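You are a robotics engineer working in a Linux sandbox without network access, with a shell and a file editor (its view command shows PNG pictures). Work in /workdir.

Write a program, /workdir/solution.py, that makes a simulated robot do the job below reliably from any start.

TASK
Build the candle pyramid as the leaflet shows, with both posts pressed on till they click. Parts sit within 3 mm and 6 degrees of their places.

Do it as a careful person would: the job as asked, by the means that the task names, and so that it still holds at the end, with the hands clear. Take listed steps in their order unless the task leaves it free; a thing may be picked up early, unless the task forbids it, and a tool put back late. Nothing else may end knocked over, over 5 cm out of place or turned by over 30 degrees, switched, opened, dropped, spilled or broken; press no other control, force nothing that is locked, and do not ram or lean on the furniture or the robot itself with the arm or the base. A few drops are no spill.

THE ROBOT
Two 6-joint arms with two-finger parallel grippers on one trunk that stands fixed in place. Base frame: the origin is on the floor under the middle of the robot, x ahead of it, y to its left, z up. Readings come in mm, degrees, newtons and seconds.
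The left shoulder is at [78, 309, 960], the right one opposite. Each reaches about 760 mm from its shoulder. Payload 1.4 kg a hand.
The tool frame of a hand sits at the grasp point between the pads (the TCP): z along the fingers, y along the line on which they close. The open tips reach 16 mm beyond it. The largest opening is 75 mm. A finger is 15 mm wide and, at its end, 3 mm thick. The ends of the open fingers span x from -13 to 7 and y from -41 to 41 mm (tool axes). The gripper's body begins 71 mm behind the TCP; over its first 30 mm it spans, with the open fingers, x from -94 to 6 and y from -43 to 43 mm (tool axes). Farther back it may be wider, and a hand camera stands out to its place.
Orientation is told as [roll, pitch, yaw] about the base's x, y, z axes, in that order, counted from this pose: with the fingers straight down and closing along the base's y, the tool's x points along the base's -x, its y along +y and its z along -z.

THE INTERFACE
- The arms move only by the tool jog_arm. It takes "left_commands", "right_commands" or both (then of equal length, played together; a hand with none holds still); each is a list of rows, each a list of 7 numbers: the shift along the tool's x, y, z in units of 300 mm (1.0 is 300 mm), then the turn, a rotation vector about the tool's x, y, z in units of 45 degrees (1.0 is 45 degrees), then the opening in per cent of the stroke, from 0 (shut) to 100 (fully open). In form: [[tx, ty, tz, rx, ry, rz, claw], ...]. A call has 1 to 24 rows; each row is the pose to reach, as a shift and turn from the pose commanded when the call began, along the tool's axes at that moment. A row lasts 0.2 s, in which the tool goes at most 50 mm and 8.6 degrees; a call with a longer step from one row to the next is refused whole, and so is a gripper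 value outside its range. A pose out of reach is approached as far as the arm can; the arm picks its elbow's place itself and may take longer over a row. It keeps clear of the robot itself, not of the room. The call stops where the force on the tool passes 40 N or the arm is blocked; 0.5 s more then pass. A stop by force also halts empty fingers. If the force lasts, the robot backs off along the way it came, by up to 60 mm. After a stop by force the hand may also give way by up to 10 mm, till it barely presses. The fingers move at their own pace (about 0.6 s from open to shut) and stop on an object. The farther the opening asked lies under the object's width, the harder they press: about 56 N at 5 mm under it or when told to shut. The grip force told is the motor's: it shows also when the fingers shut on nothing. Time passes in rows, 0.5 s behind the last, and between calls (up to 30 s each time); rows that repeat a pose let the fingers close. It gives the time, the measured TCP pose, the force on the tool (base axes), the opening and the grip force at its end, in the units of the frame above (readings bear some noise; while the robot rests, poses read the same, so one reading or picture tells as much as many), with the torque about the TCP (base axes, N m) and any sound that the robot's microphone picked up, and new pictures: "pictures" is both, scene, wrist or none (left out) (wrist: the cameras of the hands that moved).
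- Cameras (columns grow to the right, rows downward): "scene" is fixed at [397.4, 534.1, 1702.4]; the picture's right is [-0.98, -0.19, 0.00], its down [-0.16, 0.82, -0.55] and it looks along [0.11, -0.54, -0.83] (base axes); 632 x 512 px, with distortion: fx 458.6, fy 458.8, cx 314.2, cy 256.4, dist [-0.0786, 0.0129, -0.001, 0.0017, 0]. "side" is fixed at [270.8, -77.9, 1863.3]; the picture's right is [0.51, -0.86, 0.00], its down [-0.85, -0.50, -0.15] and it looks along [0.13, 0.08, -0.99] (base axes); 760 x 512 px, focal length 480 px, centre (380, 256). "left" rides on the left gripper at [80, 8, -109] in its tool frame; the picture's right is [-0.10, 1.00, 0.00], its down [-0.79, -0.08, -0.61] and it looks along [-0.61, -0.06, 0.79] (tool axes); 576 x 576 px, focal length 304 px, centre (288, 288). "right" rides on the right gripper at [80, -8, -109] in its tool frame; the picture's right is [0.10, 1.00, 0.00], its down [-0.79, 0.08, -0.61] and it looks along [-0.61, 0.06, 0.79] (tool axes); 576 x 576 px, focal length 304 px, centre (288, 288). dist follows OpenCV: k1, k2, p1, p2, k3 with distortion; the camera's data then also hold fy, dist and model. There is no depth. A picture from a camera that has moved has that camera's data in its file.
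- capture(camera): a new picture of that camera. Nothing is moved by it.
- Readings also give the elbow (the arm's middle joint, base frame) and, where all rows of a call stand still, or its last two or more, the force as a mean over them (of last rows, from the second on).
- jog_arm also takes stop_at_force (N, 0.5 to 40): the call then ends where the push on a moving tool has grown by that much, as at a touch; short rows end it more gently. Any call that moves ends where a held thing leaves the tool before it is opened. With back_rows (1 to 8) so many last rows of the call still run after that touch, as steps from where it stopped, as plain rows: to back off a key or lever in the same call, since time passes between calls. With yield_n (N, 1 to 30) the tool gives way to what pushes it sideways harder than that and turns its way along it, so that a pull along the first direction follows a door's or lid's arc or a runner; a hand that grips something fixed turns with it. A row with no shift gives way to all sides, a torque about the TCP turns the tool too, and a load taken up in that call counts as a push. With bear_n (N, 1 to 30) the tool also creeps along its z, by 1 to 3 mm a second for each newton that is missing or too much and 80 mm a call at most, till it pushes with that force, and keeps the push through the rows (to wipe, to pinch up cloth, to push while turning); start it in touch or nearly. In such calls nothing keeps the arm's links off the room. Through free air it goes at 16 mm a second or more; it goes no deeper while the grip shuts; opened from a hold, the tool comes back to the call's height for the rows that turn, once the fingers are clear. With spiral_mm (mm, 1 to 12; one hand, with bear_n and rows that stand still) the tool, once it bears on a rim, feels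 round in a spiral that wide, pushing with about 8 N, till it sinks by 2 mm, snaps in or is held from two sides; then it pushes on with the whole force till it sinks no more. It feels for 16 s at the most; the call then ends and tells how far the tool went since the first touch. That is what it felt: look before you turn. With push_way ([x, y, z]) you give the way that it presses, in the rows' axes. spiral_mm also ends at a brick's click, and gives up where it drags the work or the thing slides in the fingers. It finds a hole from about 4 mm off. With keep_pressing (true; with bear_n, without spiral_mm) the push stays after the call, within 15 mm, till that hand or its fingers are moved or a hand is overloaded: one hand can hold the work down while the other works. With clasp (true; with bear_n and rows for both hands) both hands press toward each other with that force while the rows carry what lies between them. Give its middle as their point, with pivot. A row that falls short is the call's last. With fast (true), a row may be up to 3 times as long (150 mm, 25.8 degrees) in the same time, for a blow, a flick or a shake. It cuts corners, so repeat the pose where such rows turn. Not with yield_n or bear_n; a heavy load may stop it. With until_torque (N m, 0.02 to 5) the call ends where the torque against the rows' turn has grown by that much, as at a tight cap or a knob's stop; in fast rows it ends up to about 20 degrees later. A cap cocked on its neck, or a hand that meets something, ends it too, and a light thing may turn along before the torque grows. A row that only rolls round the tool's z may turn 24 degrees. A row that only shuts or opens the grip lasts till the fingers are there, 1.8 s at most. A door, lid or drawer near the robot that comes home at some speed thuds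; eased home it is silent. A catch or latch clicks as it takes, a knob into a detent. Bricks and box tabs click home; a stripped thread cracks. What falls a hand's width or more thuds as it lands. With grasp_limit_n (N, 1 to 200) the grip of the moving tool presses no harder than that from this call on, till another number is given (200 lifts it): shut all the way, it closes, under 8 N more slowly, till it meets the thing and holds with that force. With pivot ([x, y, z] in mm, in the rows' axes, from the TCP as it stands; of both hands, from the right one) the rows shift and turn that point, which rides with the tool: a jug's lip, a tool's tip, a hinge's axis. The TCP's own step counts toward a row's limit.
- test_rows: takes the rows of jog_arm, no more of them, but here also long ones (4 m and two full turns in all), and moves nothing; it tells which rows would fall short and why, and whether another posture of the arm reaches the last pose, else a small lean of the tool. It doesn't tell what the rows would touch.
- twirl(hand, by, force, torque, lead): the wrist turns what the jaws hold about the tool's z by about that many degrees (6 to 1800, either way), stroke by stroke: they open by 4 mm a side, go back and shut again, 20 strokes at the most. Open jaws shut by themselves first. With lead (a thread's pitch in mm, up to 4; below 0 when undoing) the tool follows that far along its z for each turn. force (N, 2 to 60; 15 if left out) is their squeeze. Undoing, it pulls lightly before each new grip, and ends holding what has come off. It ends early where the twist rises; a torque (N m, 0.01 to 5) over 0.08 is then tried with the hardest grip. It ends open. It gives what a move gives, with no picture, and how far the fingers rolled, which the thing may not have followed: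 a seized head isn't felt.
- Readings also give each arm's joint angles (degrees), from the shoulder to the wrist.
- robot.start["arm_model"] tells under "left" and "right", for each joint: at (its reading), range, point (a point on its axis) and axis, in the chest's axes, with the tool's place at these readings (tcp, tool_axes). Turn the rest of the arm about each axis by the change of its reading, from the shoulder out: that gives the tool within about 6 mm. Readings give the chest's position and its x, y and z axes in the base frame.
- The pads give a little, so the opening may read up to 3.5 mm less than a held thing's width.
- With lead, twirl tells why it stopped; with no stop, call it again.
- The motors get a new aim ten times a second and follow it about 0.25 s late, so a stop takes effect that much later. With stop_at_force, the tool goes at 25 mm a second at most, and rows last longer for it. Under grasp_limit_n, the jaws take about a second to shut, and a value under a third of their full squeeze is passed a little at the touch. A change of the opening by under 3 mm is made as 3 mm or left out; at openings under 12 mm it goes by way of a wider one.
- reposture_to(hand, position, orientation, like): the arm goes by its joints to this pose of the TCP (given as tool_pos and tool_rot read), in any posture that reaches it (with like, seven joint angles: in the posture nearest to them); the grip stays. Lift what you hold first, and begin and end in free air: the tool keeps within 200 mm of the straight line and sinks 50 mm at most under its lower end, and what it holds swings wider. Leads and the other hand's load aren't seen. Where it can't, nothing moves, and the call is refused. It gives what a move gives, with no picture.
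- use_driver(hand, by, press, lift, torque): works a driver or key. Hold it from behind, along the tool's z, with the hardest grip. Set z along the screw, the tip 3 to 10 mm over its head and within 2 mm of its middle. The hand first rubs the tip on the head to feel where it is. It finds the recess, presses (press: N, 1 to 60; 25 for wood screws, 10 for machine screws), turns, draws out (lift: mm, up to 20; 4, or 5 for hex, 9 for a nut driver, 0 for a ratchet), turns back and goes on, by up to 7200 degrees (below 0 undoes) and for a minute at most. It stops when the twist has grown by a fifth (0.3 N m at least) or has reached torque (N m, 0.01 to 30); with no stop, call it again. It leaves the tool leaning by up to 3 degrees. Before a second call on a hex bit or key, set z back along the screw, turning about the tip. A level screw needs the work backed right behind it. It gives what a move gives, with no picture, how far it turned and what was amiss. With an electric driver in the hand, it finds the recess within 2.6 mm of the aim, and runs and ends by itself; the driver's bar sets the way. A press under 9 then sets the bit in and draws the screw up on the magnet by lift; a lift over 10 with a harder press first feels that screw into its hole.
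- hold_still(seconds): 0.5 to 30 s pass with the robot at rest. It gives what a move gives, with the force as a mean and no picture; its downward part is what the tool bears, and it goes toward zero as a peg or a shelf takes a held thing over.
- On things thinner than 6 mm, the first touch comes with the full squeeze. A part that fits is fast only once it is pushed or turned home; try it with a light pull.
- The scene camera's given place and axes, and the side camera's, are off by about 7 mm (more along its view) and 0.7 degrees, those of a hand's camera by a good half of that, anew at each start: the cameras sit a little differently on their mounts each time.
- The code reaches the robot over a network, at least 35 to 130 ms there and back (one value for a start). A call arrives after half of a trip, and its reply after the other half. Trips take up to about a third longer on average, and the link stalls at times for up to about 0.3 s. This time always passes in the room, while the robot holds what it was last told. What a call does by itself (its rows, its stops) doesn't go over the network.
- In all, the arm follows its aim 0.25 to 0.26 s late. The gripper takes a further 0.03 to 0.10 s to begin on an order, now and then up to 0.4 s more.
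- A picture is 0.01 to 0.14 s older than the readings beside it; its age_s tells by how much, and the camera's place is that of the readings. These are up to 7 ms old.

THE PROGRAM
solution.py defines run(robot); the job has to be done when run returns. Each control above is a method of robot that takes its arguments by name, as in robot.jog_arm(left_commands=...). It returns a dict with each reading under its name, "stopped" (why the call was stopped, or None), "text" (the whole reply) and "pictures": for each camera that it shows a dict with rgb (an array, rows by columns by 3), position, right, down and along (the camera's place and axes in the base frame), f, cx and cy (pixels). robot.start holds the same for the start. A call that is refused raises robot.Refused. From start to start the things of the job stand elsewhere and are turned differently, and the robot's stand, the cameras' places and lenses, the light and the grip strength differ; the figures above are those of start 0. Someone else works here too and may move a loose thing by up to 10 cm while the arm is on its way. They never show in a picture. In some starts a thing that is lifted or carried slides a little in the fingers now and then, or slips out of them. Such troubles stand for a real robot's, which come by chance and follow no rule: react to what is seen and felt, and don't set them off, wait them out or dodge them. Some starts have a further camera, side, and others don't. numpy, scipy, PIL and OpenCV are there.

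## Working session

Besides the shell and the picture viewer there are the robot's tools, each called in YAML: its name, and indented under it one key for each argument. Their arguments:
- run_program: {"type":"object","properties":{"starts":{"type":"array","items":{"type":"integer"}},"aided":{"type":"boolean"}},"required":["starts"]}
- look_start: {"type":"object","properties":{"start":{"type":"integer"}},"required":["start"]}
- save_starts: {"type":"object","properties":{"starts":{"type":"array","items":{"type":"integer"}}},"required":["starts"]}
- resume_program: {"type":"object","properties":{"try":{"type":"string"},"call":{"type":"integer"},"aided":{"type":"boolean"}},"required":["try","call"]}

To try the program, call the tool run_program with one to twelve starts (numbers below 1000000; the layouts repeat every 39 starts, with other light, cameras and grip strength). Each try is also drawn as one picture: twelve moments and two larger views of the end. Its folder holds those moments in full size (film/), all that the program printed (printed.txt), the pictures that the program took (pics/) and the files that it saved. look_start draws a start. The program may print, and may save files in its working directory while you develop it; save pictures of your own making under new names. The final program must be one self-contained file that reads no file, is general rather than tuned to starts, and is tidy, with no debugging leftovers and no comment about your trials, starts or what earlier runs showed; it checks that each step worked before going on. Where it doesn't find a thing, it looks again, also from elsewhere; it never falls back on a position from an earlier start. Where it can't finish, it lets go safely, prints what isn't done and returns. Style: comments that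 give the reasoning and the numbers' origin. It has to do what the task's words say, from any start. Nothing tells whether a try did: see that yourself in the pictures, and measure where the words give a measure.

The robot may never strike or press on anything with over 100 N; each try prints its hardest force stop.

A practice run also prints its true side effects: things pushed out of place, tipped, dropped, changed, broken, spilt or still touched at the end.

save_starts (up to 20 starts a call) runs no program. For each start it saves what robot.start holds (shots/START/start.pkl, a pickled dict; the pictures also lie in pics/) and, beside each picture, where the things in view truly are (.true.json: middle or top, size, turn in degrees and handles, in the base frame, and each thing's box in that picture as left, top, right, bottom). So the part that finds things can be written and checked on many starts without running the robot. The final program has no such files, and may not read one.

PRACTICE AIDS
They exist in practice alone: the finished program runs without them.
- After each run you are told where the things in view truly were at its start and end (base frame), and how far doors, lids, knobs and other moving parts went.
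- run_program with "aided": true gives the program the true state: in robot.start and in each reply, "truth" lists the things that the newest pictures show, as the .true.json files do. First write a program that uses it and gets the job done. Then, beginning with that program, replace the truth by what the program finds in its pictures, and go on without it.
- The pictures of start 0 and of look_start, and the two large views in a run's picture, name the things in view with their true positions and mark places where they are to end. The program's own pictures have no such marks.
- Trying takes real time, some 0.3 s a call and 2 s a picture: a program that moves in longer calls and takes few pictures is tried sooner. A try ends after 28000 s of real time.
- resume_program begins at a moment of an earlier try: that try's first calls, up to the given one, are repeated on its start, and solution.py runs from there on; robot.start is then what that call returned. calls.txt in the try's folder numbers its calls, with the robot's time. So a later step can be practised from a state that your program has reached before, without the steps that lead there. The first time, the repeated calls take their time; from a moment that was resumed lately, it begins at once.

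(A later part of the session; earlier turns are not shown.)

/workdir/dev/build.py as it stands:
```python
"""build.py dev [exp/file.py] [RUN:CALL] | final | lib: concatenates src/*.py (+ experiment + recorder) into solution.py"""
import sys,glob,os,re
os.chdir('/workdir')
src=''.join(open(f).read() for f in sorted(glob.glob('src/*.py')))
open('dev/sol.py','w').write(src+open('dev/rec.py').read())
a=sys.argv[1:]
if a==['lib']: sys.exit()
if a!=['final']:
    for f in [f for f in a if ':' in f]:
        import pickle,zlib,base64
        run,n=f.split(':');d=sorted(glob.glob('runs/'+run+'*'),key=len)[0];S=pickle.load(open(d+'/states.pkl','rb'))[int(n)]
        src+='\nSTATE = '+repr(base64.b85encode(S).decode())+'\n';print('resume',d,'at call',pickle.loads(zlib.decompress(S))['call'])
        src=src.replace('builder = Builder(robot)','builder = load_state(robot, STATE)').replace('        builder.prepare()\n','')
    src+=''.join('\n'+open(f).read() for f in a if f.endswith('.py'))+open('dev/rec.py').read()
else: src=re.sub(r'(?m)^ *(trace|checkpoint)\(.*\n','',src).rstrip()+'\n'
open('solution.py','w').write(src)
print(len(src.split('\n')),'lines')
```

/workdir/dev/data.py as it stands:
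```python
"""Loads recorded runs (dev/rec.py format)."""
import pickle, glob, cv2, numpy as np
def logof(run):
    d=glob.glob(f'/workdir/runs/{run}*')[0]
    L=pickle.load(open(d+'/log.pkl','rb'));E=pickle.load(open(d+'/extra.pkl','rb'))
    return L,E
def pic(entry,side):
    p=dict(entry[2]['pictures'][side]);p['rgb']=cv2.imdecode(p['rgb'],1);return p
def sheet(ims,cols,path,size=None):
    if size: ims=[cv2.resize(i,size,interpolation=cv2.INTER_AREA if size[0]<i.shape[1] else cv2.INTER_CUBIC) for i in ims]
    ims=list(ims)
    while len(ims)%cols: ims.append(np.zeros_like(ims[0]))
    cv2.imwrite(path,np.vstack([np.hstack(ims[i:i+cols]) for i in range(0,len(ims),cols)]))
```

```bash
cd /workdir; cat src/80_job.py
```

```text
# --------------------------------------------------------------------------------------------
# Handling the parts
# --------------------------------------------------------------------------------------------

# The leaflet's steps: each part, what it sits on, where on that, and how deep it goes in.
STEPS = [(CUP, BASE, [(*ring, 22) for ring in RINGS], 8),
         (TURNTABLE, BASE, [(0, 0, 28)], 14),
         (SINGER, TURNTABLE, [(*peg, 6.6) for peg in SINGER_PEGS], 9),
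         (CANDLE, CUP, [(0, 0, 13)], 14),
         (POST, BASE, [(*peg, 22) for peg in POST_PEGS], 14),
         (BAR, BASE, [(0, 0, 172.3)], 19.7),
         (SPINDLE, BASE, [(0, 0, 47.5)], 143),
         (FAN, SPINDLE, [(0, 0, 165.5)], 15)]
HUB_DEPTH = 20  # the last part of the spindle's way, inside the turntable's hub
FLEX = 0.5  # mm per newton by which a pushing hand reads lower than it is
SQUEEZE = {CANDLE: 18, POST: 200}  # newtons; wax is soft, and a post is pressed on by friction
PRESSES = (8, 14, 20, 25, 30, 33, 33)  # newtons; the task tells of 5 to about 25 for a push fit


def agreement(things):
    """The last fit's score for several things together."""
    return sum(thing.score * thing.seen for thing in things) / (sum(t.seen for t in things) + 10)


def in_hand(arm, thing):
    """The mover for a held thing: it may slide along the pads and swing between them."""
    return [thing], arm.tool @ shift(z=8), (2.5, 0.5, 2.5, 1, 5, 1)


class Handler(Bench):
    """Takes things, keeps track of them and lets them go."""

    def locate(self, arm, thing, first):
        """Fits a loose thing to a new close picture. One picture tells the distance poorly, so a
        first look takes it from the ground, be that the table or a tray."""
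        pictures, others, merits = [self.look(arm)], self.besides(thing), {}
        sight = pictures[0].pose[:3, 3] - thing.middle()
        skin = carry(thing.pose, [(0, 0, 0), *thing.kind.skin])
        foot = np.r_[skin[skin[:, 2] < skin[:, 2].min() + 1.6, :2].mean(0), skin[:, 2].min()]
        for level in (TABLE, TRAY) if first and foot[2] < TRAY + 7 else [foot[2]]:
            way = sight * (level - foot[2]) / max(sight[2], 60)
            trial = Thing(thing.kind, shift(*way) @ thing.pose)
            if first:
                snap(pictures, trial, others, 6)
            tilt = 0.5 if lean(trial.pose) < 4 else 4
            fit(pictures, [trial], [resting(trial, 5 if first else 2, 0.7, tilt)], others)
            merits[trial] = trial.score - abs(way[2]) / 50 + 0.2 * (level == self.floor[cell(foot)])
        best = max(merits, key=merits.get)
        trace("  locate", best.middle() - thing.middle(), best.score, best.middle()[2])
        # The fingers hide much in a last look.
        if max(trial.score for trial in merits) < thing.kind.passing - (0.13 if first else 0.24):
            raise Hitch(f"the {thing.kind.name} is not where it was")
        thing.pose = best.pose

    def open_around(self, arm, thing, tool, width):
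        """Opens the fingers wider than the least gap as long as the neighbours stay as far off."""
        q = arm.angles(tool)[0][None]
        spares = [spare for spare in (GAP, 9, 13)
                  if self.clearance(arm, q, width + 2 * spare, thing)[0][0] > spare - 4]
        arm.set_width(width + 2 * max([GAP - 3, *spares]))

    def lift(self, arm, least):
        """Rises straight up, and farther than least while the hand or its load is hemmed in."""
        tools = raised(arm.tool, least + np.arange(0, 151, 30))
        q, allowed = arm.angles(tools)
        arm.slide(tools[np.where(allowed, np.minimum(self.free(arm, q), 5), -np.inf).argmax()])

    def take(self, arm, thing, hold):
        holds = HOLDS[thing.kind]
        width, point = holds.widths[hold], holds.pads[hold]
        self.aimed = tool = efforts(self, arm, thing, thing.pose, only=[hold])[1][0]
        relative, rise = inv(thing.pose) @ tool, rise_over(thing, thing.pose, tool)
        self.open_around(arm, thing, tool, width)
        self.travel(arm, arm.angles(raised(tool, rise))[0])
        self.locate(arm, thing, first=True)
        arm.wind_up(thing.pose @ relative, 2, PLUMB)
        arm.descend(thing.pose @ relative, point, 2)
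        self.locate(arm, thing, first=False)
        for _ in range(3):
            arm.descend(thing.pose @ relative, point)
            trace("  at", gap(arm.tool, thing.pose @ relative, carry(arm.tool, point)))
            if norm(carry(arm.tool, point) - carry(thing.pose @ relative, point)) < 3:
                break
        opening = arm.width
        arm.squeeze(SQUEEZE.get(thing.kind, 35))
        trace("  width", arm.width, width)
        if not 0.8 * width - 3.5 < arm.width < width + 2:  # the pads give by up to 3.5 mm
            arm.set_width(opening)
            raise Hitch(f"the fingers missed the {thing.kind.name}")
        # The pads centre the thing and square it up.
        grip = inv(arm.tool) @ thing.pose
        middle = carry(grip @ relative, point)
        across = (0, 1, 0) - grip[1, 2] * grip[:3, 2]
        if thing.kind is BAR and not point[0]:
            across = grip[:3, 0] * np.sign(grip[1, 0])
        elif abs(grip[1, 2]) > 0.5:  # held by its ends
            across = (0, 1, 0)
        squaring = np.r_[0, -middle[1], 0, np.degrees(np.cross(across, (0, 1, 0)))]
        arm.load, arm.hold, arm.grip = thing, hold, nudged(grip, squaring, middle)
        self.lift(arm, rise)

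    def release(self, arm):
        """Lets go and rises clear."""
        thing = arm.load
        with suppress(Hitch):
            arm.relax()
        thing.pose, arm.load = arm.tool @ arm.grip, None
        self.open_around(arm, thing, arm.tool, HOLDS[thing.kind].widths[arm.hold])
        self.lift(arm, rise_over(thing, thing.pose, arm.tool))

    def follow_load(self, arm, pictures):
        """Fits a held thing anew. Unless it is plainly where it was, all swings between the pads
        are tried, with slides of up to 12 mm along them. A small change is the likelier one, the
        more so with one picture, which tells the distance poorly."""
        thing, pads, others = arm.load, arm.tool @ shift(z=8), self.besides(arm.load)
        start = inv(pads) @ thing.pose

        def oddness(trial):
            change = norm(gap(start, inv(pads) @ trial.pose, np.zeros(3)))
            return change / (600 if len(pictures) > 1 else 150)

        def merit(trial):
            fit(pictures, [trial], [in_hand(arm, trial)], others, (4, 3, 2, 1.5, 1, 1))
            return trial.score - oddness(trial)
        best = Thing(thing.kind, thing.pose)
        merits = {best: merit(best)}
        if merits[best] < 0.56 or thing.kind is SPINDLE:  # a thin rod fits fairly well one width off
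            trials = [Thing(thing.kind, pads @ turn("y", swing) @ start)
                      for swing in np.linspace(-60, 60, 1 + 2 * int(thing.extent() / 2))]
            trials.sort(key=lambda trial: -snap(pictures, trial, others, 16, plane=pads @ turn("x", 90))
                        + oddness(trial))
            merits.update({trial: merit(trial) for trial in trials[:3]})
        best = max(merits, key=merits.get)
        thing.pose, thing.score, arm.grip = best.pose, best.score, inv(arm.tool) @ best.pose
        trace("  load", thing.score, gap(start, inv(pads) @ thing.pose, np.zeros(3)), len(merits))

    def riders(self, host):
        """A thing and all that is built on it."""
        return [host] + [rider for thing in self.things if thing.host is host
                         for rider in self.riders(thing)]

    def move(self, host, pose):
        change = pose @ inv(host.pose)
        for thing in self.riders(host):
            thing.pose = change @ thing.pose

    def find_turn(self, pictures, host, most):
        """Tries all turns of a thing up to most degrees either way, favouring the last known."""
        start = host.pose

        def merit(yaw):
            self.move(host, start @ turn("z", yaw))
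            return sum(snap(pictures, thing, self.things, 0) for thing in self.riders(host))
        yaws = np.arange(-most, most, 4 if host.kind is TURNTABLE else 1.5)
        merits = [merit(yaw) + 0.015 * (yaw == 0) for yaw in yaws]
        trace("  turn", yaws[np.argmax(merits)], max(merits) - np.median(merits))
        merit(yaws[np.argmax(merits)])

    def track(self, pictures, host, arm=None):
        """Fits the pyramid, the part that is built on and what an arm holds to pictures from both
        hands. All ends up relative to the first camera, so the arms' own errors drop out."""
        def movers():
            return [(self.built(), self.base.pose, (3, 3, 2, 0.4, 0.4, 1.5))] + [
                ([each], each.pose, (2, 2, 2, 0.3, 0.3, 0.3)) for each in pictures[1:]]
        frame = [thing for thing in self.built() if thing.kind in (BASE, POST, BAR) or thing is host]
        starts = [(each, each.pose) for each in self.built() + pictures]
        shaded = host.kind is SPINDLE or not self.loose(FAN)  # the fan may hide all the rest
        for reach in (5, 12):
            fit(pictures, frame, movers(), self.things, (*range(reach, 3, -2), 3, 2))
            if agreement(frame) > 0.33 or shaded and sum(thing.seen for thing in frame) < 100:
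                break
            for each, pose in starts:
                each.pose = pose
        else:
            raise Hitch("the pyramid is not where it was")
        if host.kind is TURNTABLE:  # it spins at a touch
            self.find_turn(pictures, host, 60)
        held = [arm.load] if arm else []
        if arm:
            self.follow_load(arm, pictures)
        plays = [(self.riders(host), host.pose, (0.6, 0.6, 0.5, 0.7, 0.7, 4))]
        fit(pictures, frame + held, movers() + plays * (host is not self.base)
            + [in_hand(arm, thing) for thing in held], self.things, (3, 2, 1.5, 1, 1))
        trace("  track", agreement(frame), *[x for t in held for x in (t.score, gap(arm.tool @ arm.grip, t.pose, t.pose[:3, 3]))])
        if arm:
            arm.grip = inv(arm.tool) @ arm.load.pose

    def over(self, arm, pose, depth):
        """Carries the load to above a pose. Returns its spin about the pose's axis."""
        thing = arm.load
        (cost,), (self.aimed,) = efforts(self, arm, thing, pose, depth, [arm.hold])
        if not np.isfinite(cost):
            raise Hitch(f"the {thing.kind.name}'s place is blocked")
        spin = turn("z", bearing((inv(pose) @ self.aimed @ arm.grip)[:, 1]) - 90)
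        if thing.kind is BAR:
            spin = turn("z", 180 * (spin[0, 0] < 0))
        self.travel(arm, arm.before(shift(z=depth + 4 + 8 * (thing.kind is SPINDLE)) @ self.aimed, 3.2))
        return spin

    def put_down(self, arm, pose):
        """Sets the load on the ground and finds how it has come to rest."""
        thing = arm.load
        pose = pose @ self.over(arm, pose, 0)
        self.follow_load(arm, [self.look(arm)])
        point = carry(arm.grip, (0, 0, 0 if lean(pose) < 5 else thing.kind.height / 2))
        goal = shift(z=-2) @ pose @ inv(arm.grip)
        arm.wind_up(goal, 2, PLUMB)
        for stages in (2, 1):
            arm.descend(goal, point, stages)
        self.release(arm)
        self.locate(arm, thing, first=True)

    def place(self, host, place):
        """A seat's pose. It is upright and turned like the base, whatever its host's turn."""
        return shift(*carry(host.pose, place) - self.base.pose[:3, 3]) @ self.base.pose


class Insertion:
    """Puts an arm's load into its seat while the other hand's camera watches from the side.
    Heights are those of the load over its seat."""

    def __init__(self, bench, arm, host, place):
        self.bench, self.arm, self.watcher = bench, arm, arm.partner
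        self.thing, self.host, self.place = arm.load, host, place
        self.steering = TURNING if self.thing.kind is BAR else STEERING
        self.spin, self.side_view = np.eye(4), None

    def goal(self, height):
        seat = self.bench.place(self.host, self.place)
        return seat @ shift(z=height) @ self.spin @ inv(self.arm.grip)

    def foot(self):
        return self.arm.grip[:3, 3]

    def miss(self, height):
        goal = self.goal(height)
        return gap(goal, self.arm.tool, carry(goal, self.foot()))

    def pictures(self):
        """One from each hand. The watcher stands still, so what was learnt of its pose holds on."""
        own, side_view = self.bench.look(self.arm), self.bench.look(self.watcher)
        if self.side_view:
            side_view.pose = self.side_view.pose @ inv(self.side_view.reckoned()) @ side_view.pose
        self.side_view = side_view
        return [own, side_view]

    def look(self):
        self.bench.track(self.pictures(), self.host, self.arm)
        trace("  look", self.miss(0))
        if self.thing.score < 0.25:
            raise Hitch(f"the {self.thing.kind.name} is not to be seen in the hand")

    def approach(self, depth):
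        bench, arm, seat = self.bench, self.arm, self.bench.place(self.host, self.place)
        self.spin = bench.over(arm, seat, depth)
        mouth = carry(seat, np.r_[circle(13, 8, depth + 2), circle(16, 8, depth + 20)])
        if self.thing.kind is FAN:  # only a level look gets under its vanes
            self.thing.pose = seat @ shift(z=depth)
            mouth = carry(seat, np.r_[circle(9, 8, -12), circle(9, 8, 0)])
        bench.best_view(self.watcher, mouth, (220, 260, 310, 370), (arm.tool @ arm.mount)[:3, 3],
                        arm.angles(self.goal(0))[0])
        self.look()

    def enter(self, depth):
        """One try at the seat's mouth. Returns whether the foot has gone in."""
        # The spindle's foot swings far at a small turn of the wrist, so it is lined up higher.
        arm, long = self.arm, self.thing.kind is SPINDLE
        above, inside = (depth + 9, depth - 11) if long else (depth + 1, 0)
        arm.wind_up(self.goal(above), 3.2, self.steering)
        for stages in (3, 2):
            arm.descend(self.goal(above), self.foot(), stages, self.steering)
            self.look()
        for _ in range(3 if long else 1):
            arm.descend(self.goal(above), self.foot(), 1, self.steering)
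            trace("  mouth", self.miss(depth))
            if norm(self.miss(0)[:2]) < 2.5:
                break
        if self.miss(depth)[2] > 4:
            arm.descend(self.goal(depth), self.foot(), 1, self.steering)
            trace("  mouth", self.miss(depth))
        # The wrist rests while the foot enters, so that a chamfer can steer it.
        arm.descend(self.goal(depth - 6), self.foot(), 1, SHOULDER)
        trace("  sunk", self.miss(depth))
        for newtons in (0, 2, 4, 6):
            if self.miss(inside)[2] + FLEX * newtons < 1.5 or norm(self.miss(0)[:2]) > 5:
                break
            arm.descend(self.goal(inside - 2), self.foot(), 1, self.steering, newtons)
            trace("  again", self.miss(depth))
        arm.relax()
        trace("  relaxed", self.miss(depth))
        if not self.entered(depth):  # the part may have turned in the fingers on its way in
            self.look()
        return self.entered(depth)

    def entered(self, depth):
        """Beside its bush, the spindle's foot would get 4.5 mm below the mouth as well."""
        least = 8 if self.thing.kind is SPINDLE else 4
        return self.miss(depth)[2] < -least and norm(self.miss(0)[:2]) < 5

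    def thread(self):
        """Lowers the spindle through the bush. Returns whether its foot has gone into the hub."""
        for height in (HUB_DEPTH + 25, HUB_DEPTH + 12, 0):
            self.arm.slide(self.goal(height))
            self.look()
        return self.miss(0)[2] < HUB_DEPTH - 8

    def press(self):
        """Pushes a post down, harder each time. Returns whether it has clicked."""
        for newtons in PRESSES:
            if "snap" not in self.arm.sounds:
                self.arm.press(self.foot(), newtons)
                trace("  press", newtons, self.miss(0), self.arm.sounds, self.arm.strain(self.foot(), newtons))
        return "snap" in self.arm.sounds

    def centre(self):
        """The plays of bar, spindle and fan add up to 3 mm if they all lie the same way. Bringing
        the fan a little beyond the axis sets them against each other."""
        offset = self.bench.place(self.host, self.place)[:2, 3] - self.bench.base.pose[:2, 3]
        self.arm.descend(shift(*-1.4 * offset) @ self.goal(self.miss(0)[2]), self.foot())
        trace("  centre", offset, self.miss(0))

    def run(self, depth):
        kind, self.arm.sounds = self.thing.kind, ""
        self.approach(depth)
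        for _ in range(6):
            if self.enter(depth):
                break
            self.bench.lift(self.arm, 15)
            self.look()
        else:
            raise Hitch(f"the {kind.name} does not go in")
        if kind is SPINDLE and not any(self.thread() for _ in range(4)):
            raise Hitch("the spindle does not find the turntable's hub")
        if kind is POST and not self.press():
            raise Hitch("the post does not click")
        if kind is FAN:
            self.centre()
```

```bash
cd /workdir/dev; cat q4.py; cat rp.py; cat r17.py
```

```text
"""q4.py KINDS RUN..: old against new follow_load on recorded looks"""
from rp import *
import inspect,textwrap,time,sol
src=textwrap.dedent(inspect.getsource(sol.Handler.follow_load));np.set_printoptions(precision=1,suppress=True,linewidth=200)
NAMES={'brass candle cup':'cup','pyramid candle':'candle','turntable':'turntable','carol singer':'singer','cross bar':'bar','spindle':'spindle','fan wheel':'fan'}
kinds=sys.argv[1].split(',')
for run in sys.argv[2:]:
    cps=[(int(l.split()[0]),l.split()[2]) for l in open(folder(run)+'/trace.txt') if ' == ' in l];N=[0,0]
    def prep(M):
        if not hasattr(M,'fl0'): M.fl0=M.Handler.follow_load;exec(src,M.__dict__);M.fl1=M.follow_load
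        def fl(s,arm,pictures):
            t=arm.load;p0,g0=t.pose,arm.grip;c=time.process_time();M.fl1(s,arm,pictures);N[1]+=time.process_time()-c;new,sn=t.pose,t.score;t.pose,arm.grip=p0,g0;M.fl0(s,arm,pictures);N[0]+=1
            d=np.linalg.norm(new[:3,3]-t.pose[:3,3])
            if d>1.5:
                T=M.L[M.R.i][2].get('truth',[])+M.L[M.R.i-1][2].get('truth',[]);tb=([x for x in T+M.L[0][2]['truth'] if x['name']=='pyramid base'])[0];y=tb['yaw']+90;y+=round((M.bearing(s.base.pose[:,0])-y)/180)*180
                G=s.base.pose@np.linalg.inv(M.shift(*tb['centre'][:2],740)@M.turn('z',y));mid=lambda P:M.carry(P,(0,0,t.kind.height/2))
                c=min([(M.carry(G,x['centre']),x['tilt']) for x in T if NAMES.get(x['name'])==t.kind.name] or [(np.zeros(3),0)],key=lambda x:np.linalg.norm(x[0]-t.middle()))
                print(run[-3:],M.R.i,t.kind.name,len(pictures),'old %.2f'%t.score,mid(t.pose)-c[0],'%.0f'%(M.lean(t.pose)-c[1]),'new %.2f'%sn,mid(new)-c[0],'%.0f'%(M.lean(new)-c[1]),flush=True)
        M.Handler.follow_load=fl
    for (a,k),(b,_) in zip(cps,cps[1:]):
        if k in kinds:
            H=[int(l.split()[0]) for l in open(folder(run)+'/trace.txt') if 'HITCH' in l and a<=int(l.split()[0])<b]
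            M=rp(run,a,min(H+[b]),prep=prep,callers=())
    print(run,N,flush=True)
"""rp(run, call, upto, cur=False): replays build() from the checkpoint at or before `call`; cur=True uses the current source."""
import os;os.environ['OPENBLAS_NUM_THREADS']='1'
from replay import *
import io,contextlib,zlib
_L={}
def log(run):
    if run not in _L: _L.clear();_L[run]=pickle.load(open(folder(run)+'/log.pkl','rb'))
    return _L[run]
def module(path):
    M=types.ModuleType('m');sys.modules['m']=M;exec(compile(open(path).read(),path,'exec'),M.__dict__);M.FITS=[];return M
def offset(d):
    S=pickle.load(open(d+'/states.pkl','rb'));n=min(S,default=None);return 0 if n is None else pickle.loads(zlib.decompress(S[n]))['call']-n
_M={}
def rp(run,call,upto,cur=False,prep=None,callers=('track','locate','sits','follow_load'),go=True):
    d=folder(run);L=log(run);path='/workdir/dev/sol.py' if cur else d+'/solution.py'
    key=open(path).read()
    if key not in _M: _M[key]=module(path);_M[key].fit0=_M[key].fit
    M=_M[key];M.FITS=[];M.TRACE.clear();M.L=L;M.R=R=Fake(L,upto,d,offset(d));M._R[:]=[R];M.LIMIT=(1e9,99)
    def fit(pictures,things,movers,others,*a,**k):
        r=M.fit0(pictures,things,movers,others,*a,**k);c=sys._getframe(1).f_code.co_name
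        if callers is None or c in callers: M.FITS.append((R.i,c,[copy.copy(p) for p in pictures],[copy.copy(t) for t in things],[copy.copy(t) for t in others if t not in things]))
        return r
    M.fit=fit
    if prep: prep(M)
    if call==0: M.B=M.Builder(R)
    else:
        S=pickle.load(open(d+'/states.pkl','rb'));n=max(k for k in S if k<=call);R.i=n;R.log=[0]*(n+1);M.B=M.load_state(R,S[n])
    if go:
        try:
            with contextlib.redirect_stdout(io.StringIO()):
                if call==0: getattr(M.B,'prepare',M.B.survey)()
                M.B.build()
        except End as e: M.end=str(e)
    return M
def tiles(M,fits,size=240,pad=25,whole=False,tag=''):
    ims=[]
    for i,c,P,T,O in fits:
        for p in P:
            im=draw(M,p,T,O,None if whole else T[-1],size,pad);cv2.putText(im,f'{tag} {i} {c[:4]} {T[-1].score:.2f} n{T[-1].seen}',(3,14),0,.45,(255,255,255),1,cv2.LINE_AA);ims.append(im)
    return ims
from rp import *
from data import sheet
M=rp('036_start238',791,897,callers=('track',))
F=[f for f in M.FITS if f[3][-1].kind.name=='spindle']
print([f[0] for f in F])
ims=[]
for f in F:
    if f[0] in(826,829,875,893,896): ims+=tiles(M,[f],380,30)
sheet(ims,4,'/workdir/v/x.png')
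for i in (804,826,829,832,875,893,896):
    print(i,[(t['centre'],t['tilt']) for t in M.L[i][2].get('truth',[]) if t['name'] in('spindle',)])
```

```bash
cd /workdir; cat src/40_vision.py src/50_finding.py
```

```text
# --------------------------------------------------------------------------------------------
# Pictures, and fitting outlines to them
# --------------------------------------------------------------------------------------------

def sample(image, pixels):
    """Values between the pixels of an image that is stored in thousandths."""
    return cv2.remap(image, pixels.astype(np.float32), None, cv2.INTER_LINEAR,
                     borderMode=cv2.BORDER_REPLICATE) * np.float32(1e-3)


class Picture:
    """A hand camera's picture. Its pose starts as the arm's calibration has it."""

    def __init__(self, arm, raw, arms):
        self.arm, self.focal = arm, raw["f"]
        self.centre = np.array([raw["cx"], raw["cy"]]) - 0.5
        self.postures = {each: (each.q.copy(), each.width) for each in arms}
        # The square root evens out the contrast of edges in light and in shadow.
        tone = cv2.GaussianBlur(np.sqrt(raw["rgb"].astype(np.float32) + 4), (0, 0), 0.6)
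        across, down = (cv2.Sobel(tone, -1, *order) / 8 for order in ((1, 0), (0, 1)))
        # Edge strength with its doubled direction, so that both polarities count alike.
        grain = cv2.GaussianBlur(np.dstack([(across ** 2 - down ** 2).sum(2),
                                            (2 * across * down).sum(2)]), (0, 0), 0.8)
        grain /= norm(grain, axis=2, keepdims=True) + 0.06
        self.tone, self.grain = np.int16(1000 * tone), np.int16(1000 * grain)
        self.refresh()

    def reckoned(self):
        return self.arm.links(self.postures[self.arm][0])[2] @ self.arm.mount

    def refresh(self):
        """Takes over the latest calibration, and masks what the arms cover."""
        self.pose = self.reckoned()
        self.masked = np.zeros(self.tone.shape[:2], np.uint8)
        for arm, posture in self.postures.items():
            for centres, radii in arm_spheres(arm, *posture)[:4 if arm is self.arm else None]:
                corners = (centres[:, None] + (1.25 * radii + 1.2)[:, None, None]
                           * (circle(1, 8) @ self.pose[:3, :3].T)).reshape(-1, 3)
                pixels, depths = self.project(corners)
                if (depths > 15).sum() > 2:
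                    hull = cv2.convexHull(pixels[depths > 15].round().astype(np.int32))
                    cv2.fillConvexPoly(self.masked, hull, 1)

    def project(self, points):
        local = (points - self.pose[:3, 3]) @ self.pose[:3, :3]
        return local[..., :2] / np.maximum(local[..., 2:], 1) * self.focal + self.centre, local[..., 2]

    def shows(self, points, things=()):
        pixels, depths = self.project(points)
        shown = (depths > 30) & ((pixels > 4) & (pixels < len(self.tone) - 5)).all(1)
        shown[shown] = self.masked[tuple(pixels[shown].round().astype(int).T[::-1])] == 0
        shown &= ~behind_slab(points, self.pose[:3, 3], 6)
        for thing in things:
            shown[shown] = ~thing.hides(points[shown], self.pose[:3, 3])
        return shown

    def edges(self, thing, others):
        """A thing's visible edge points: places, pixels, normals in the picture, and the rates at
        which a shift in space moves them along these normals."""
        eye = self.pose[:3, 3]
        points, tangents = thing.kind.outline(carry(inv(thing.pose), eye))
        points, tangents = carry(thing.pose, points), tangents @ thing.pose[:3, :3].T
        way = (thing.middle() - eye) / norm(thing.middle() - eye)
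        shown = self.shows(points, [thing] + [
            other for other in others if other is not thing
            and norm(np.cross(other.middle() - eye, way)) < other.extent() + thing.extent()])
        points, tangents = points[shown], tangents[shown]
        pixels, depths = self.project(points)
        planes = np.cross(points - eye, tangents)
        planes /= norm(planes @ self.pose[:3, :2], axis=1, keepdims=True) + 1e-9
        return points, pixels, planes @ self.pose[:3, :2], planes * self.focal / depths[:, None]

    def search(self, pixels, normals, spread):
        """For each point the offset of the likeliest edge along its normal, and its weight."""
        offsets = np.arange(-int(5 * spread + 4), int(5 * spread + 5)) / 2
        line = pixels[:, None] + normals[:, None] * offsets[:, None]
        sideways = normals[:, None, ::-1] * [1, -1]
        tones = sum(sample(self.tone, line + side * sideways) for side in (-1, 0, 1)) / 3
        slopes = norm(tones[:, 3:] - tones[:, :-3], axis=2) / 1.5
        before, slope, after = slopes[:, :-2], slopes[:, 1:-1], slopes[:, 2:]
        peak = (slope >= before) & (slope > after)
        places = offsets[2:-3] + 0.25 + 0.25 * peak * (before - after) / np.minimum(
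            before - 2 * slope + after, -1e-6)
        best = np.arange(len(pixels)), (peak * slope * np.exp(-0.5 * (places / spread) ** 2)).argmax(1)
        strength = (peak * slope)[best] ** 2
        return places[best], strength / (strength + 0.25)


def fit(pictures, things, movers, others, spreads=(3, 2, 1.5, 1, 1)):
    """Moves things and cameras till the things' outlines lie on the pictures' edges.

    Each mover is (members, frame, sigmas): its members move as one, and sigmas say how far it may
    be off along and about the frame's axes. Each thing is told how many points of its outline
    were seen, and as its score the share of them that meet an edge: 0.5 to 0.8 in a true fit."""
    prior = np.concatenate([sigmas for _, _, sigmas in movers]).astype(float) ** -2
    frames, total = [frame for _, frame, _ in movers], np.zeros(len(prior))
    for spread in spreads:
        rows, offsets, weights, owners = [], [], [], []
        for picture in pictures:
            for number, thing in enumerate(things):
                points, pixels, normals, rates = picture.edges(thing, others)
                if len(points):
                    offset, weight = picture.search(pixels, normals, spread)
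                    rows.append(np.hstack([
                        ((thing in members) - (picture in members)) * np.c_[
                            rates @ frame[:3, :3],
                            np.radians(np.cross(points - frame[:3, 3], rates)) @ frame[:3, :3]]
                        for (members, _, _), frame in zip(movers, frames)]))
                    offsets, weights, owners = [*offsets, offset], [*weights, weight], [
                        *owners, np.full(len(points), number)]
        if not rows:
            for thing in things:
                thing.score, thing.seen = 0.0, 0
            return
        rows, offsets, weights, owners = map(np.concatenate, (rows, offsets, weights, owners))
        step = np.zeros(len(prior))
        for _ in range(5):
            trust = weights / (1 + ((offsets - rows @ step) / (0.4 * spread)) ** 2) / spread ** 2
            step = np.linalg.solve(rows.T @ (rows * trust[:, None]) + np.diag(prior),
                                   rows.T @ (trust * offsets) - prior * total)
        total += step
        for index, (members, _, _) in enumerate(movers):
            moved = frames[index] @ nudged(np.eye(4), step[6 * index:6 * index + 6], np.zeros(3))
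            for member in members:
                member.pose = moved @ inv(frames[index]) @ member.pose
            frames[index] = moved
    hits = weights * (abs(offsets - rows @ step) < 0.8)
    for number, thing in enumerate(things):
        thing.seen = (owners == number).sum()
        thing.score = hits[owners == number].sum() / (thing.seen + 10)


def snap(pictures, thing, others, steps=8, levels=(0,), plane=np.eye(4)):
    """Shifts a thing over the ground, or another plane, to where its outline best meets edges of
    the same direction. This reaches farther than fit(). Returns the mean agreement."""
    views = [(picture, *picture.edges(thing, others)[1:]) for picture in pictures]
    nearest = min(norm(picture.pose[:3, 3] - thing.middle()) for picture in pictures)
    shifts = np.arange(-steps, steps + 1) * nearest / 180
    grid = np.stack(np.meshgrid(shifts, shifts, levels), -1).reshape(-1, 3) @ plane[:3, :3].T
    votes, count = np.zeros(len(grid)), 10
    for picture, pixels, normals, _ in views:
        if len(pixels):
            moves = picture.project(thing.middle() + grid)[0] - picture.project(thing.middle())[0]
            doubled = np.c_[normals[:, 0] ** 2 - normals[:, 1] ** 2, 2 * normals.prod(1)]
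            alike = (sample(picture.grain, pixels + moves[:, None]) * doubled).sum(2)
            votes, count = votes + np.maximum(alike, 0).sum(1), count + len(pixels)
    best = np.argmax(votes - 1e-3 * norm(grid, axis=1))
    thing.pose = shift(*grid[best]) @ thing.pose
    return votes[best] / count


# --------------------------------------------------------------------------------------------
# Calibrating, and finding things
# --------------------------------------------------------------------------------------------

# Middle and half width of each material in (log red/green, log blue/green), the table being grey.
COLOURS = {"brass": ((0.32, -0.88), (0.34, 0.5)), "red": ((1.2, 0.0), (0.55, 0.35)),
           "green": ((-0.5, -0.3), (0.36, 0.25)), "wood": ((0.36, -0.27), (0.2, 0.18)),
           "grey": ((0.0, 0.0), (0.12, 0.12))}
GROUND_LEVEL = (TABLE + TRAY) / 2
GROUND = np.stack(np.broadcast_arrays(*np.ogrid[130:780:3, -620:620:3], GROUND_LEVEL), -1)


def hues(picture, points):
    tones = picture.tone[tuple(picture.project(points)[0].round().astype(int).T[::-1])]
    rgb = (tones / 1000) ** 2 - 3
    return np.log(rgb[:, ::2] / rgb[:, 1:2])


def balance_colours(arm, pictures, base):
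    """Takes the bare table around the base as the camera's grey."""
    points = carry(base.pose, circle(BASE.radius + 14, 120))
    arm.grey = np.median(np.concatenate(
        [hues(each, points[each.shows(points, [base])]) for each in pictures if each.arm is arm]), 0)


def votes(pictures, points, colour, things=()):
    """For each point, how many pictures show the colour there, and how many show the point."""
    middle, width = COLOURS[colour]
    ayes, views = np.zeros((2, len(points)))
    for picture in pictures:
        shown = picture.shows(points, things)
        if shown.any():
            views += shown
            ayes[shown] += norm((hues(picture, points[shown]) - picture.arm.grey - middle) / width, axis=1) < 1
    return ayes, views


def find_mount(arm, pictures):
    """Corrects the camera's place on the hand by where it sees the open fingers' tips. In the
    brightest of several pictures the fingers alone stay dark."""
    left, top, zoom = 130, 200, 4
    tone = np.max([each.tone[top:top + 130, left:-left].mean(2) for each in pictures], 0)
    tone = cv2.resize(tone, None, fx=zoom, fy=zoom, interpolation=cv2.INTER_CUBIC)
    dark = tone < np.percentile(tone, (5, 60)) @ (0.6, 0.4)
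    _, labels, stats, _ = cv2.connectedComponentsWithStats(dark.astype(np.uint8))
    tips = []
    for label in 1 + np.argsort(-stats[1:, cv2.CC_STAT_AREA])[:2]:
        blob = np.argwhere(labels == label)[:, ::-1]
        tips.append(list((blob[blob[:, 1] < blob[:, 1].min() + 3 * zoom].mean(0) + 0.5) / zoom - 0.5))
    tips = (np.array(sorted(tips)) + (left, top) - pictures[0].centre) / pictures[0].focal

    def misses(step):
        local = carry(inv(shift(*step) @ arm.given_mount), [(5.5, -39.3, 15.3), (5.5, 39.3, 15.3)])
        return (local[:, :2] / local[:, 2:] - tips).ravel()
    arm.mount = shift(*least_squares(misses, np.zeros(3)).x) @ arm.given_mount


def calibrate(arms, sightings, base):
    """Fits the joints' errors, the trunk's pose and the base's place to the poses in which the
    cameras saw the base. The table is level, and its height is TABLE, by definition.
    Returns each sighting's misfit, in units of its expected error."""
    mounts, start = [arm.mount for arm in arms], base.pose
    # Expected values and their spread. The task tells of 2 to 6 degrees in all at the hand, and of
    # 0.4 degrees for a camera; the arms' weight leans the trunk by about a degree.
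    usual = np.r_[[*np.zeros(6), *SAG, 0, 0, 0] * 2, 0, 0, 0, 0, -0.9, 0, 0, 0, 0]
    sigmas = np.r_[[*[3] * 6, *[0.4] * 6] * 2, 30, 30, 8, 0.3, 0.4, 3, 200, 200, 30]
    typical = angles(1, hand_pose(([250, 250, 450, 450], [100, 400, 100, 400], 790), 0, 10))

    def misses(values):
        trunk = nudged(np.eye(4), values[24:30], np.array([0, 0, 960]))
        for arm, mount, own in zip(arms, mounts, values[:24].reshape(2, 12)):
            arm.flaws, arm.trunk = own[:9], trunk
            arm.mount = nudged(mount, np.r_[0, 0, 0, own[9:]], np.zeros(3))
        base.pose = shift(*values[-3:-1]) @ start @ turn("z", values[-1])
        # A sighting is good to about 0.7 mm and 0.15 degrees, the gears' play included.
        errors = np.ravel([gap(picture.reckoned() @ seen, base.pose, base.pose[:3, 3])
                           / ([0.7] * 3 + [0.15] * 3) for picture, seen in sightings])
        # The fingertips lie within some mm of their readings; this ties the frame to the robot's.
        strays = [(arm.links(typical)[2] - links(arm.sign, typical)[2])[:, :2, 3] for arm in arms]
        return np.r_[errors / (1 + (errors / 3) ** 2) ** 0.25, np.ravel(strays) / 8,
                     (values - usual) / sigmas]
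    best = least_squares(misses, usual, x_scale=sigmas).x
    return norm(misses(best)[:6 * len(sightings)].reshape(-1, 6), axis=1) / np.sqrt(6)


def rest_poses(kind, tilt, place):
    """The ways in which a thing may lie at a lean with its marks over a place."""
    yaws = np.arange(0, 360, 15) if tilt else np.arange(0, kind.period or 1, 340 / kind.radius)
    poses = turn("z", yaws) @ turn("y", tilt)
    poses[:, :3, 3] = place - carry(poses, [(0, 0, np.mean(kind.marks))])[:, 0]
    poses[:, 2, 3] = place[2] + kind.rise(tilt)
    return poses


def resting(thing, across=6, up=2, tilt=None):
    """The mover for a thing that rests on the ground; one that stands is close to level."""
    tilt = tilt or (1.5 if lean(thing.pose) < 5 else 12)
    return [thing], shift(*thing.middle()), (across, across, up, tilt, tilt, 10)


def candidates(pictures, kind, ground, count):
    """Places on the ground over which the pictures agree on the kind's colour: so many of the best
    for a thing that stands, then those for one that lies flat."""
    places = []
    for marks in [kind.marks] + [[kind.rise(tilt)] for tilt in kind.rests if 85 < tilt < 95]:
        ayes, views = np.mean([votes(pictures, ground.reshape(-1, 3) + (0, 0, mark), kind.colour)
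                               for mark in marks], 0)
        share = (ayes / (views + 0.5)).reshape(GROUND.shape[:2])
        # A patch of the right size stands out from its surroundings; a cloth of that colour doesn't.
        share = (cv2.GaussianBlur(share, (0, 0), kind.patch / 5)
                 - cv2.GaussianBlur(share, (0, 0), kind.patch * 0.8))
        peaks = (share == cv2.dilate(share, np.ones((11, 11)))) & (share > 0.04)
        places += list(ground[peaks][np.argsort(-share[peaks])][:count])
    return places


def sight_base(picture, guess=None):
    """The base's pose as one picture shows it, though the camera may be 7 degrees off."""
    best = Thing(BASE, None)
    for place in candidates([picture], BASE, GROUND, 10) if guess is None else [None]:
        tries = [Thing(BASE, pose) for pose in ([guess] if place is None else
                                                rest_poses(BASE, 0, np.r_[place[:2], TABLE])[::4])]
        for thing in sorted(tries, key=lambda thing: -snap([picture], thing, []))[:2]:
            fit([picture], [thing], [resting(thing, 30, 30, 6)], [], (8, 6, 5, 4, 3, 2, 1.5, 1, 1))
            thing.score *= min(thing.seen / 350, 1)
            best = max(best, thing, key=lambda thing: thing.score)
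        if best.score > 0.55:
            break
    return best


def plausible(pictures, thing, others):
    """1 if a thing shows its colour and was seen from within 400 mm. Unless it was seen from as
    close as 200 mm, it also needs table or tray around it, which folds of cloth have not."""
    patch = np.concatenate([circle(thing.kind.patch, 12, mark) for mark in thing.kind.marks])
    ayes, views = votes(pictures, carry(thing.pose, patch), thing.kind.colour, others)
    around = circle(thing.extent() + 10, 24, GROUND_LEVEL) + thing.middle() * (1, 1, 0)
    bare, seen = np.sum([votes(pictures, around, colour, [thing, *others])
                         for colour in ("grey", "wood")], (0, 2))
    distance = min(norm(picture.pose[:3, 3] - thing.middle()) for picture in pictures)
    shares = [ayes.sum() / (views.sum() + 1) / 0.2, 400 / distance, (2 * bare + 4) / (seen + 4) / 0.75]
    return np.prod(np.minimum(shares, 1) ** (1, 2, np.clip(distance / 100 - 2, 0, 2)))


def refine(pictures, thing, others):
    """Fits a resting thing to pictures whose cameras may each be a little off."""
    pictures = [copy(picture) for picture in pictures]
    cameras = [([each], each.pose, (1, 1, 0.5, 0.1, 0.1, 0.1)) for each in pictures] * (len(pictures) > 1)
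    fit(pictures, [thing], [resting(thing), *cameras], others)


def nearest(pictures, point, others):
    """The four closest pictures that show a point."""
    return sorted((each for each in pictures if each.shows(point[None], others)[0]),
                  key=lambda each: norm(each.pose[:3, 3] - point))[:4]


def recognise(pictures, kind, place, others, hunch=None):
    """The best reading of what the nearest pictures show at a place as a thing of this kind.
    hunch is the pose in which other pictures seemed to show it."""
    pictures = nearest(pictures, place + (0, 0, np.mean(kind.marks)), others)
    best, levels = Thing(kind, shift(*place)), (TABLE - GROUND_LEVEL, TRAY - GROUND_LEVEL)
    for tilt in (*kind.rests, *kind.props) if pictures else []:
        hiding = others + [Thing(HOLDERS[kind], shift(*place[:2], TRAY))
                           for _ in range(kind in HOLDERS and not tilt)]
        tries = [Thing(kind, pose) for pose in rest_poses(kind, tilt, place)]
        tries = sorted(tries, key=lambda thing: -snap(pictures, thing, hiding, 7, levels))[:3]
        for thing in tries + [Thing(kind, hunch)] * (hunch is not None and not tilt):
            refine(pictures, thing, hiding)
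            thing.score *= min(thing.seen / 150, 1) * plausible(pictures, thing, hiding)
            # Even with one side up on a tray's edge, a small thing leans by over 17 degrees.
            if thing.score > best.score and not tilt > 17 > lean(thing.pose):
                best = thing
        if best.score > 0.55 and not tilt:
            break
    return best
```

```bash
cd /workdir; cat src/90_run.py; grep -n "" runs/036_start238/trace.txt | sed -n '/== spindle/,$p' | cut -d: -f2- | cut -c1-150 | head -90
```

```text
# --------------------------------------------------------------------------------------------
# The job
# --------------------------------------------------------------------------------------------

PATIENCE = 14  # moves and setbacks in a row without a further part built in


class Builder(Handler):
    def vacancies(self):
        """The seats still to fill, in the leaflet's order, and within a step the far ones first."""
        for kind, host_kind, places, depth in STEPS:
            filled = [(thing.host, thing.seat) for thing in self.things if thing.kind is kind]
            seats = [(host, place) for host in self.built() if host.kind is host_kind
                     for place in places if (host, place) not in filled]
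            for seat in sorted(seats, key=lambda seat: -self.place(*seat)[0, 3]):
                yield kind, *seat, depth

    def sits(self, pictures, thing):
        """Whether pictures show a part in its seat; None if they show too little of it."""
        seat = self.place(thing.host, thing.seat)
        trials = [Thing(thing.kind, pose) for pose in (
            thing.pose, seat @ turn("z", bearing((inv(seat) @ thing.pose)[:, 0])))]
        for trial in trials:
            fit(pictures, [trial], [([trial], trial.pose, (3, 3, 3, 5, 5, 5))], self.besides(thing))
        best = max(trials, key=lambda trial: trial.score)
        offset = inv(seat) @ best.pose
        trace("  sits", thing.kind.name, offset[:3, 3], lean(offset), best.score, best.seen)
        if best.seen < 60 and thing.kind is not POST:
            return None
        # The seats leave about a mm of play, so a part as low as this can only be in its seat.
        # A post has clicked, and pulling at it would lift the whole pyramid.
        if thing.kind is POST or (best.score > 0.25 and lean(offset) < 7
                                  and norm(offset[:3, 3] / (4.5, 4.5, 3)) < 1):
            thing.pose = seat @ turn("z", bearing(offset[:, 0]) if thing.kind is TURNTABLE else 0)
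            return True
        thing.pose = best.pose
        return False

    def verify(self, pictures, thing):
        """Makes sure that a part sits, with close looks if the pictures at hand leave a doubt."""
        if not self.sits(pictures, thing):
            for arm in self.arms:
                self.park(arm)
            pictures = self.inspect(thing.middle())
            self.track(pictures, thing.host)
            if self.sits(pictures, thing) is False:
                for rider in self.riders(thing):
                    rider.host = rider.seat = None
                raise Hitch(f"the {thing.kind.name} is not in its seat")

    def review(self):
        """Checks the whole pyramid from both sides."""
        pictures = []
        for arm in self.arms:
            self.park(arm.partner)
            self.best_view(arm, carry(self.base.pose, circle(60, 12, 70)), (280, 330, 380),
                           pictures[0].pose[:3, 3] if pictures else None)
            pictures.append(self.look(arm))
        self.track(pictures, max(self.built(), key=lambda thing: thing.kind is TURNTABLE))
        for thing in self.built()[1:]:
            if self.sits(pictures, thing) is False:
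                self.verify([], thing)

    def advance(self, kind, host, place, depth):
        """Makes the next move toward filling a seat."""
        self.handled = None
        if not self.loose(kind):
            raise Hitch(f"a {kind.name} is missing")
        self.handled, arm, hold, stop = plan(self, self.loose(kind), self.place(host, place), depth)
        trace(" ", arm.side, "tilt", lean(HOLDS[kind].tools[hold] @ FINGERS_DOWN), "stop" * (stop is not None))
        thing = self.handled
        self.park(arm.partner)
        if not arm.load:
            self.take(arm, thing, hold)
        if stop is not None:
            self.put_down(arm, stop)
            return
        insertion = Insertion(self, arm, host, place)
        insertion.run(depth)
        thing.host, thing.seat, self.handled = host, place, None
        self.release(arm)
        pictures = insertion.pictures()
        self.track(pictures, host)
        self.verify(pictures, thing)

    def withdraw(self):
        """Takes both hands up and away from whatever they may be touching."""
        for arm in self.arms:
            with suppress(Hitch):
                arm.relax()
            with suppress(Hitch):
                if arm.load and arm.load.kind is not BAR:
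                    arm.hold = HOLDS[arm.load.kind].nearest(arm.grip, arm.width)
                elif not arm.load and not arm.claw:
                    arm.set_width(STROKE / 2)
                if self.free(arm, arm.q[None])[0] < MARGIN:
                    self.lift(arm, 35)

    def find_base(self, pictures):
        """Finds the pyramid within 12 cm of its last place: first its round rim, then its turn."""
        pictures, start = nearest(pictures, self.base.middle(), []), self.base.pose
        trials = [Thing(BASE, shift(x, y) @ start) for x, y in product(range(-120, 121, 24), repeat=2)]
        for trial in sorted(trials, key=lambda trial: -snap(pictures, trial, [], 12))[:4] if pictures else []:
            self.move(self.base, trial.pose)
            self.find_turn(pictures, self.base, 45)
            with suppress(Hitch):
                return self.track(pictures, self.base)
        self.move(self.base, start)
        raise Hitch("the pyramid's base is not to be seen")

    def take_stock(self, mercy):
        """Looks over the table again, and searches for all that is no longer where it was. mercy
        lowers the score that a match needs."""
        self.unknown = TRAY + SPINDLE.height - 5
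        pictures = self.tour()
        self.find_base(pictures)
        with suppress(Hitch):
            self.review()
        for thing in [thing for kind in PARTS for thing in self.loose(kind)]:
            if all(thing is not arm.load for arm in self.arms):
                trial, others = copy(thing), self.besides(thing)
                refine(nearest(pictures, thing.middle(), others), trial, others)
                trace("  stock", thing.kind.name, trial.middle() - thing.middle(), trial.score, trial.seen)
                if thing is self.handled or trial.score < 0.28 and trial.seen > 40:
                    self.things.remove(thing)
                    self.vacated.insert(0, np.r_[thing.middle()[:2], TRAY + 10])
        self.find_parts(pictures, 1, mercy)
        # What is still missing may be where it was after all, or lie among the parts built in.
        for place in [*self.vacated[:4], *carry(self.base.pose, circle(80, 4, 30))]:
            if any(map(self.missing, PARTS)):
                pictures += self.inspect(place)
                self.find_parts(pictures, 1, mercy)

    def prepare(self):
        for _ in range(3):
            try:
                return self.survey()
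            except Hitch as hitch:
                print(f"Surveying again, as {hitch}.")
                trace("HITCH", hitch)
                self.withdraw()
        raise Hitch("the arms could not be calibrated")

    def build(self):
        best, idle = 0, 0
        while idle < PATIENCE:
            try:
                seat = next(self.vacancies(), None)
                checkpoint(self, seat)
                if not seat:
                    return self.review()
                self.advance(*seat)
            except Hitch as hitch:
                print(f"Looking again, as {hitch}.")
                trace("HITCH", hitch)
                self.failed.append(self.aimed)
                self.withdraw()
                with suppress(Hitch):
                    self.take_stock(0.02 * min(idle, 5))
                self.unknown = 0
            best, idle = max(best, len(self.built())), (idle + 1) * (len(self.built()) <= best)
        raise Hitch("one step failed again and again")

    def leave(self):
        """Puts down what a hand still holds, and takes both arms away."""
        self.withdraw()
        for arm in sorted(self.arms, key=lambda arm: bool(arm.load)):
            for tilt in arm.load.kind.rests if arm.load else []:
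                with suppress(Hitch):
                    if arm.load:
                        self.put_down(arm, min(stops(self, arm.load, tilt, 12), key=lambda pose: efforts(
                            self, arm, arm.load, pose, 0, [arm.hold])[0][0]))
            with suppress(Hitch):
                self.park(arm)


def run(robot):
    builder = Builder(robot)
    try:
        builder.prepare()
        builder.build()
        print("The candle pyramid is built.")
    except Hitch as hitch:
        done = [thing.kind for thing in builder.things if thing.host]
        print(f"Giving up, as {hitch}. Not built in:", ", ".join(
            f"{PARTS[kind] - done.count(kind)} x {kind.name}"
            for kind, *_ in STEPS if done.count(kind) < PARTS[kind]) or "nothing")
    builder.leave()
791 == spindle call 791
791 plan spindle [546.2 -438.5 837.7] 1.32 1.25
791   right tilt 40.00 
798   locate [-2.6 0.7 1.3] 0.68 838.99
801   locate [0.7 2.2 -0.7] 0.72 838.28
802   at [-3.2 2.4 -7.2 -0.3 1.7 -0.3]
803   at [-0.7 -0.2 -1.0 -0.9 0.5 -0.5]
804   width 13.00 13.60
811   load 0.58 [-0.4 -0.4 -0.2 0.5 0.6 -0.3] 1
811   track 0.61 0.61 [-0.5 -0.3 0.1 -0.0 0.1 -0.0]
811   look [-18.6 0.9 176.1 1.0 -0.2 1.9]
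815   load 0.58 [-0.0 -0.0 0.0 -0.1 -0.4 0.1] 1
815   track 0.62 0.58 [-0.4 -0.2 0.0 -0.0 0.1 0.0]
815   look [-16.4 0.4 155.5 0.4 0.7 0.9]
818   load 0.61 [-0.0 0.0 0.2 -0.0 -0.2 0.0] 1
818   track 0.60 0.61 [0.1 0.1 -0.1 -0.0 0.0 0.0]
818   look [-4.8 2.6 157.1 0.7 -1.0 -0.1]
819   mouth [-1.9 -1.2 6.8 -0.4 -0.6 -0.8]
820   mouth [2.3 0.6 2.5 -0.5 -0.6 -0.9]
821   sunk [3.8 1.1 -3.6 -0.8 -0.1 -0.8]
822   again [4.1 2.2 -3.9 -0.7 0.0 -0.7]
823   again [5.7 2.3 -4.1 -0.9 0.0 -0.8]
824   relaxed [6.6 1.2 -4.2 -1.0 0.0 -1.0]
826   load 0.65 [-0.0 0.0 0.1 -0.2 0.7 0.1] 1
826   track 0.60 0.66 [-0.0 0.0 -0.0 -0.0 0.0 0.0]
826   look [4.1 1.0 138.6 -1.0 0.7 -1.0]
829   load 0.47 [3.8 -0.4 -12.1 -0.4 19.4 0.1] 6
829   track 0.56 0.48 [-2.1 -1.0 0.0 -0.4 0.8 0.0]
829   look [22.2 12.1 132.6 -1.0 1.6 0.7]
832 HITCH the right arm stopped: stopped in row 24 (right hand): the arm was blocked; the commanded pose is now the measured one
863   turn 0.00 5.35
863   track 0.68
870   stock fan [-1.5 -0.8 -0.1] 0.83 513
870 == spindle call 870
870 plan spindle [419.2 -232.8 1029.0] 35.14 2.29
870   right tilt 64.00 
875   load 0.33 [-1.4 0.1 -1.2 -0.7 -2.0 1.5] 6
875   track 0.61 0.33 [0.8 0.9 0.2 0.5 -0.4 0.0]
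875   look [-20.5 5.1 172.8 6.7 -2.8 1.4]
879   load 0.33 [-0.3 -0.0 0.1 -0.0 -0.3 0.0] 6
879   track 0.59 0.33 [0.4 0.4 0.0 0.3 -0.3 0.0]
879   look [-12.3 0.6 161.2 0.7 -0.2 1.2]
882   load 0.35 [-0.9 -0.1 -2.9 -0.1 0.1 -0.0] 6
882   track 0.60 0.37 [0.5 0.5 0.0 0.2 -0.2 0.0]
882   look [-5.4 -1.9 158.1 0.5 -0.5 0.4]
883   mouth [-0.1 -0.6 9.3 0.3 -0.5 0.2]
884   mouth [-0.5 -0.0 -0.7 -0.1 0.7 0.2]
885   sunk [-0.9 -0.0 -7.4 -0.5 1.6 0.3]
886   again [-0.9 -1.4 -16.4 -0.8 2.6 0.2]
887   relaxed [-0.9 -1.1 -16.7 -0.9 2.7 0.1]
890   load 0.38 [-0.2 0.1 0.7 0.1 0.9 -0.1] 6
890   track 0.58 0.37 [-1.6 -1.7 0.1 -0.8 0.7 -0.0]
890   look [-5.9 -5.7 42.8 -1.6 2.3 0.1]
893   load 0.41 [-0.1 -0.1 0.2 -0.1 -0.0 0.1] 6
893   track 0.55 0.40 [-0.1 -0.1 0.1 -0.2 0.2 -0.0]
893   look [-5.9 -1.4 32.1 -0.2 0.7 0.2]
896   load 0.25 [-3.7 0.0 -1.1 0.1 1.6 -0.0] 6
896   track 0.57 0.24 [-0.6 -1.5 -0.0 -0.5 0.1 -0.1]
896   look [1.5 13.0 18.6 1.0 0.2 1.4]
896 HITCH the spindle is not to be seen in the hand
928   turn 1.50 3.80
928   track 0.65
939   turn 0 1.72
939   track 0.68
939   sits turntable [-0.0 0.1 0.1] 0.19 0.75 349
939   sits post [-0.3 0.2 -0.4] 0.13 0.68 316
939   sits post [0.0 -0.0 -0.2] 0.20 0.68 350
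939   sits candle [1.4 0.5 0.7] 1.79 0.64 80
939   sits candle [-0.8 0.8 0.5] 0.68 0.69 58
939   sits candle [1.8 -0.5 0.9] 1.08 0.70 111
939   sits candle [1.1 0.1 2.5] 0.94 0.67 96
939   sits bar [0.1 0.1 0.1] 0.23 0.64 393
939   sits singer [-0.3 0.4 0.5] 0.49 0.75 333
939   sits singer [0.4 -0.0 0.7] 0.35 0.76 330
939   sits singer [0.1 0.1 0.8] 0.55 0.74 194
939   sits cup [1.6 -1.4 -2.2] 0.82 0.66 111
939   sits cup [-0.3 0.7 0.5] 0.66 0.63 243
939   sits cup [1.7 0.0 -1.0] 4.29 0.58 122
939   sits cup [0.8 0.5 -0.9] 0.92 0.58 125
939   stock fan [-1.3 -0.7 -0.1] 0.81 509
939 == spindle call 939
939 plan spindle [383.7 -175.9 987.0] 69.42 2.38
939   right tilt 64.00 
945   load 0.29 [1.1 -0.7 -10.7 -1.4 8.6 1.2] 6
945   track 0.56 0.29 [-2.0 -0.1 0.6 0.0 1.1 0.2]
945   look [-59.0 2.0 186.8 4.0 7.8 3.0]
949   load 0.29 [-0.6 -0.0 0.8 -0.1 0.3 0.0] 6
949   track 0.56 0.28 [1.2 0.1 0.1 0.0 -0.3 0.0]
949   look [-8.2 -4.3 161.2 0.5 0.6 1.6]
952   load 0.30 [1.0 -0.2 -10.0 -0.6 -16.7 0.6] 6
```

```bash
cd /workdir/dev; python build.py lib 2>&1 | tail -1; cd /workdir; python dev/build.py lib; cd dev; time python q4.py spindle 036_start238; python r17.py
```

```text
036_start238 [23, 24.227478286]
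[811, 815, 818, 826, 829, 875, 879, 882, 890, 893, 896]
804 [([551.0, -435.0, 840.0], 1)]
826 [([471.0, -85.0, 1017.0], 0)]
829 [([489.0, -76.0, 1015.0], 13)]
832 [([488.0, -77.0, 1015.0], 12)]
875 [([421.0, -114.0, 1058.0], 28)]
893 [([442.0, -106.0, 918.0], 33)]
896 [([436.0, -106.0, 914.0], 50)]
real	0m41.416s
user	0m37.868s
sys	0m1.818s
```

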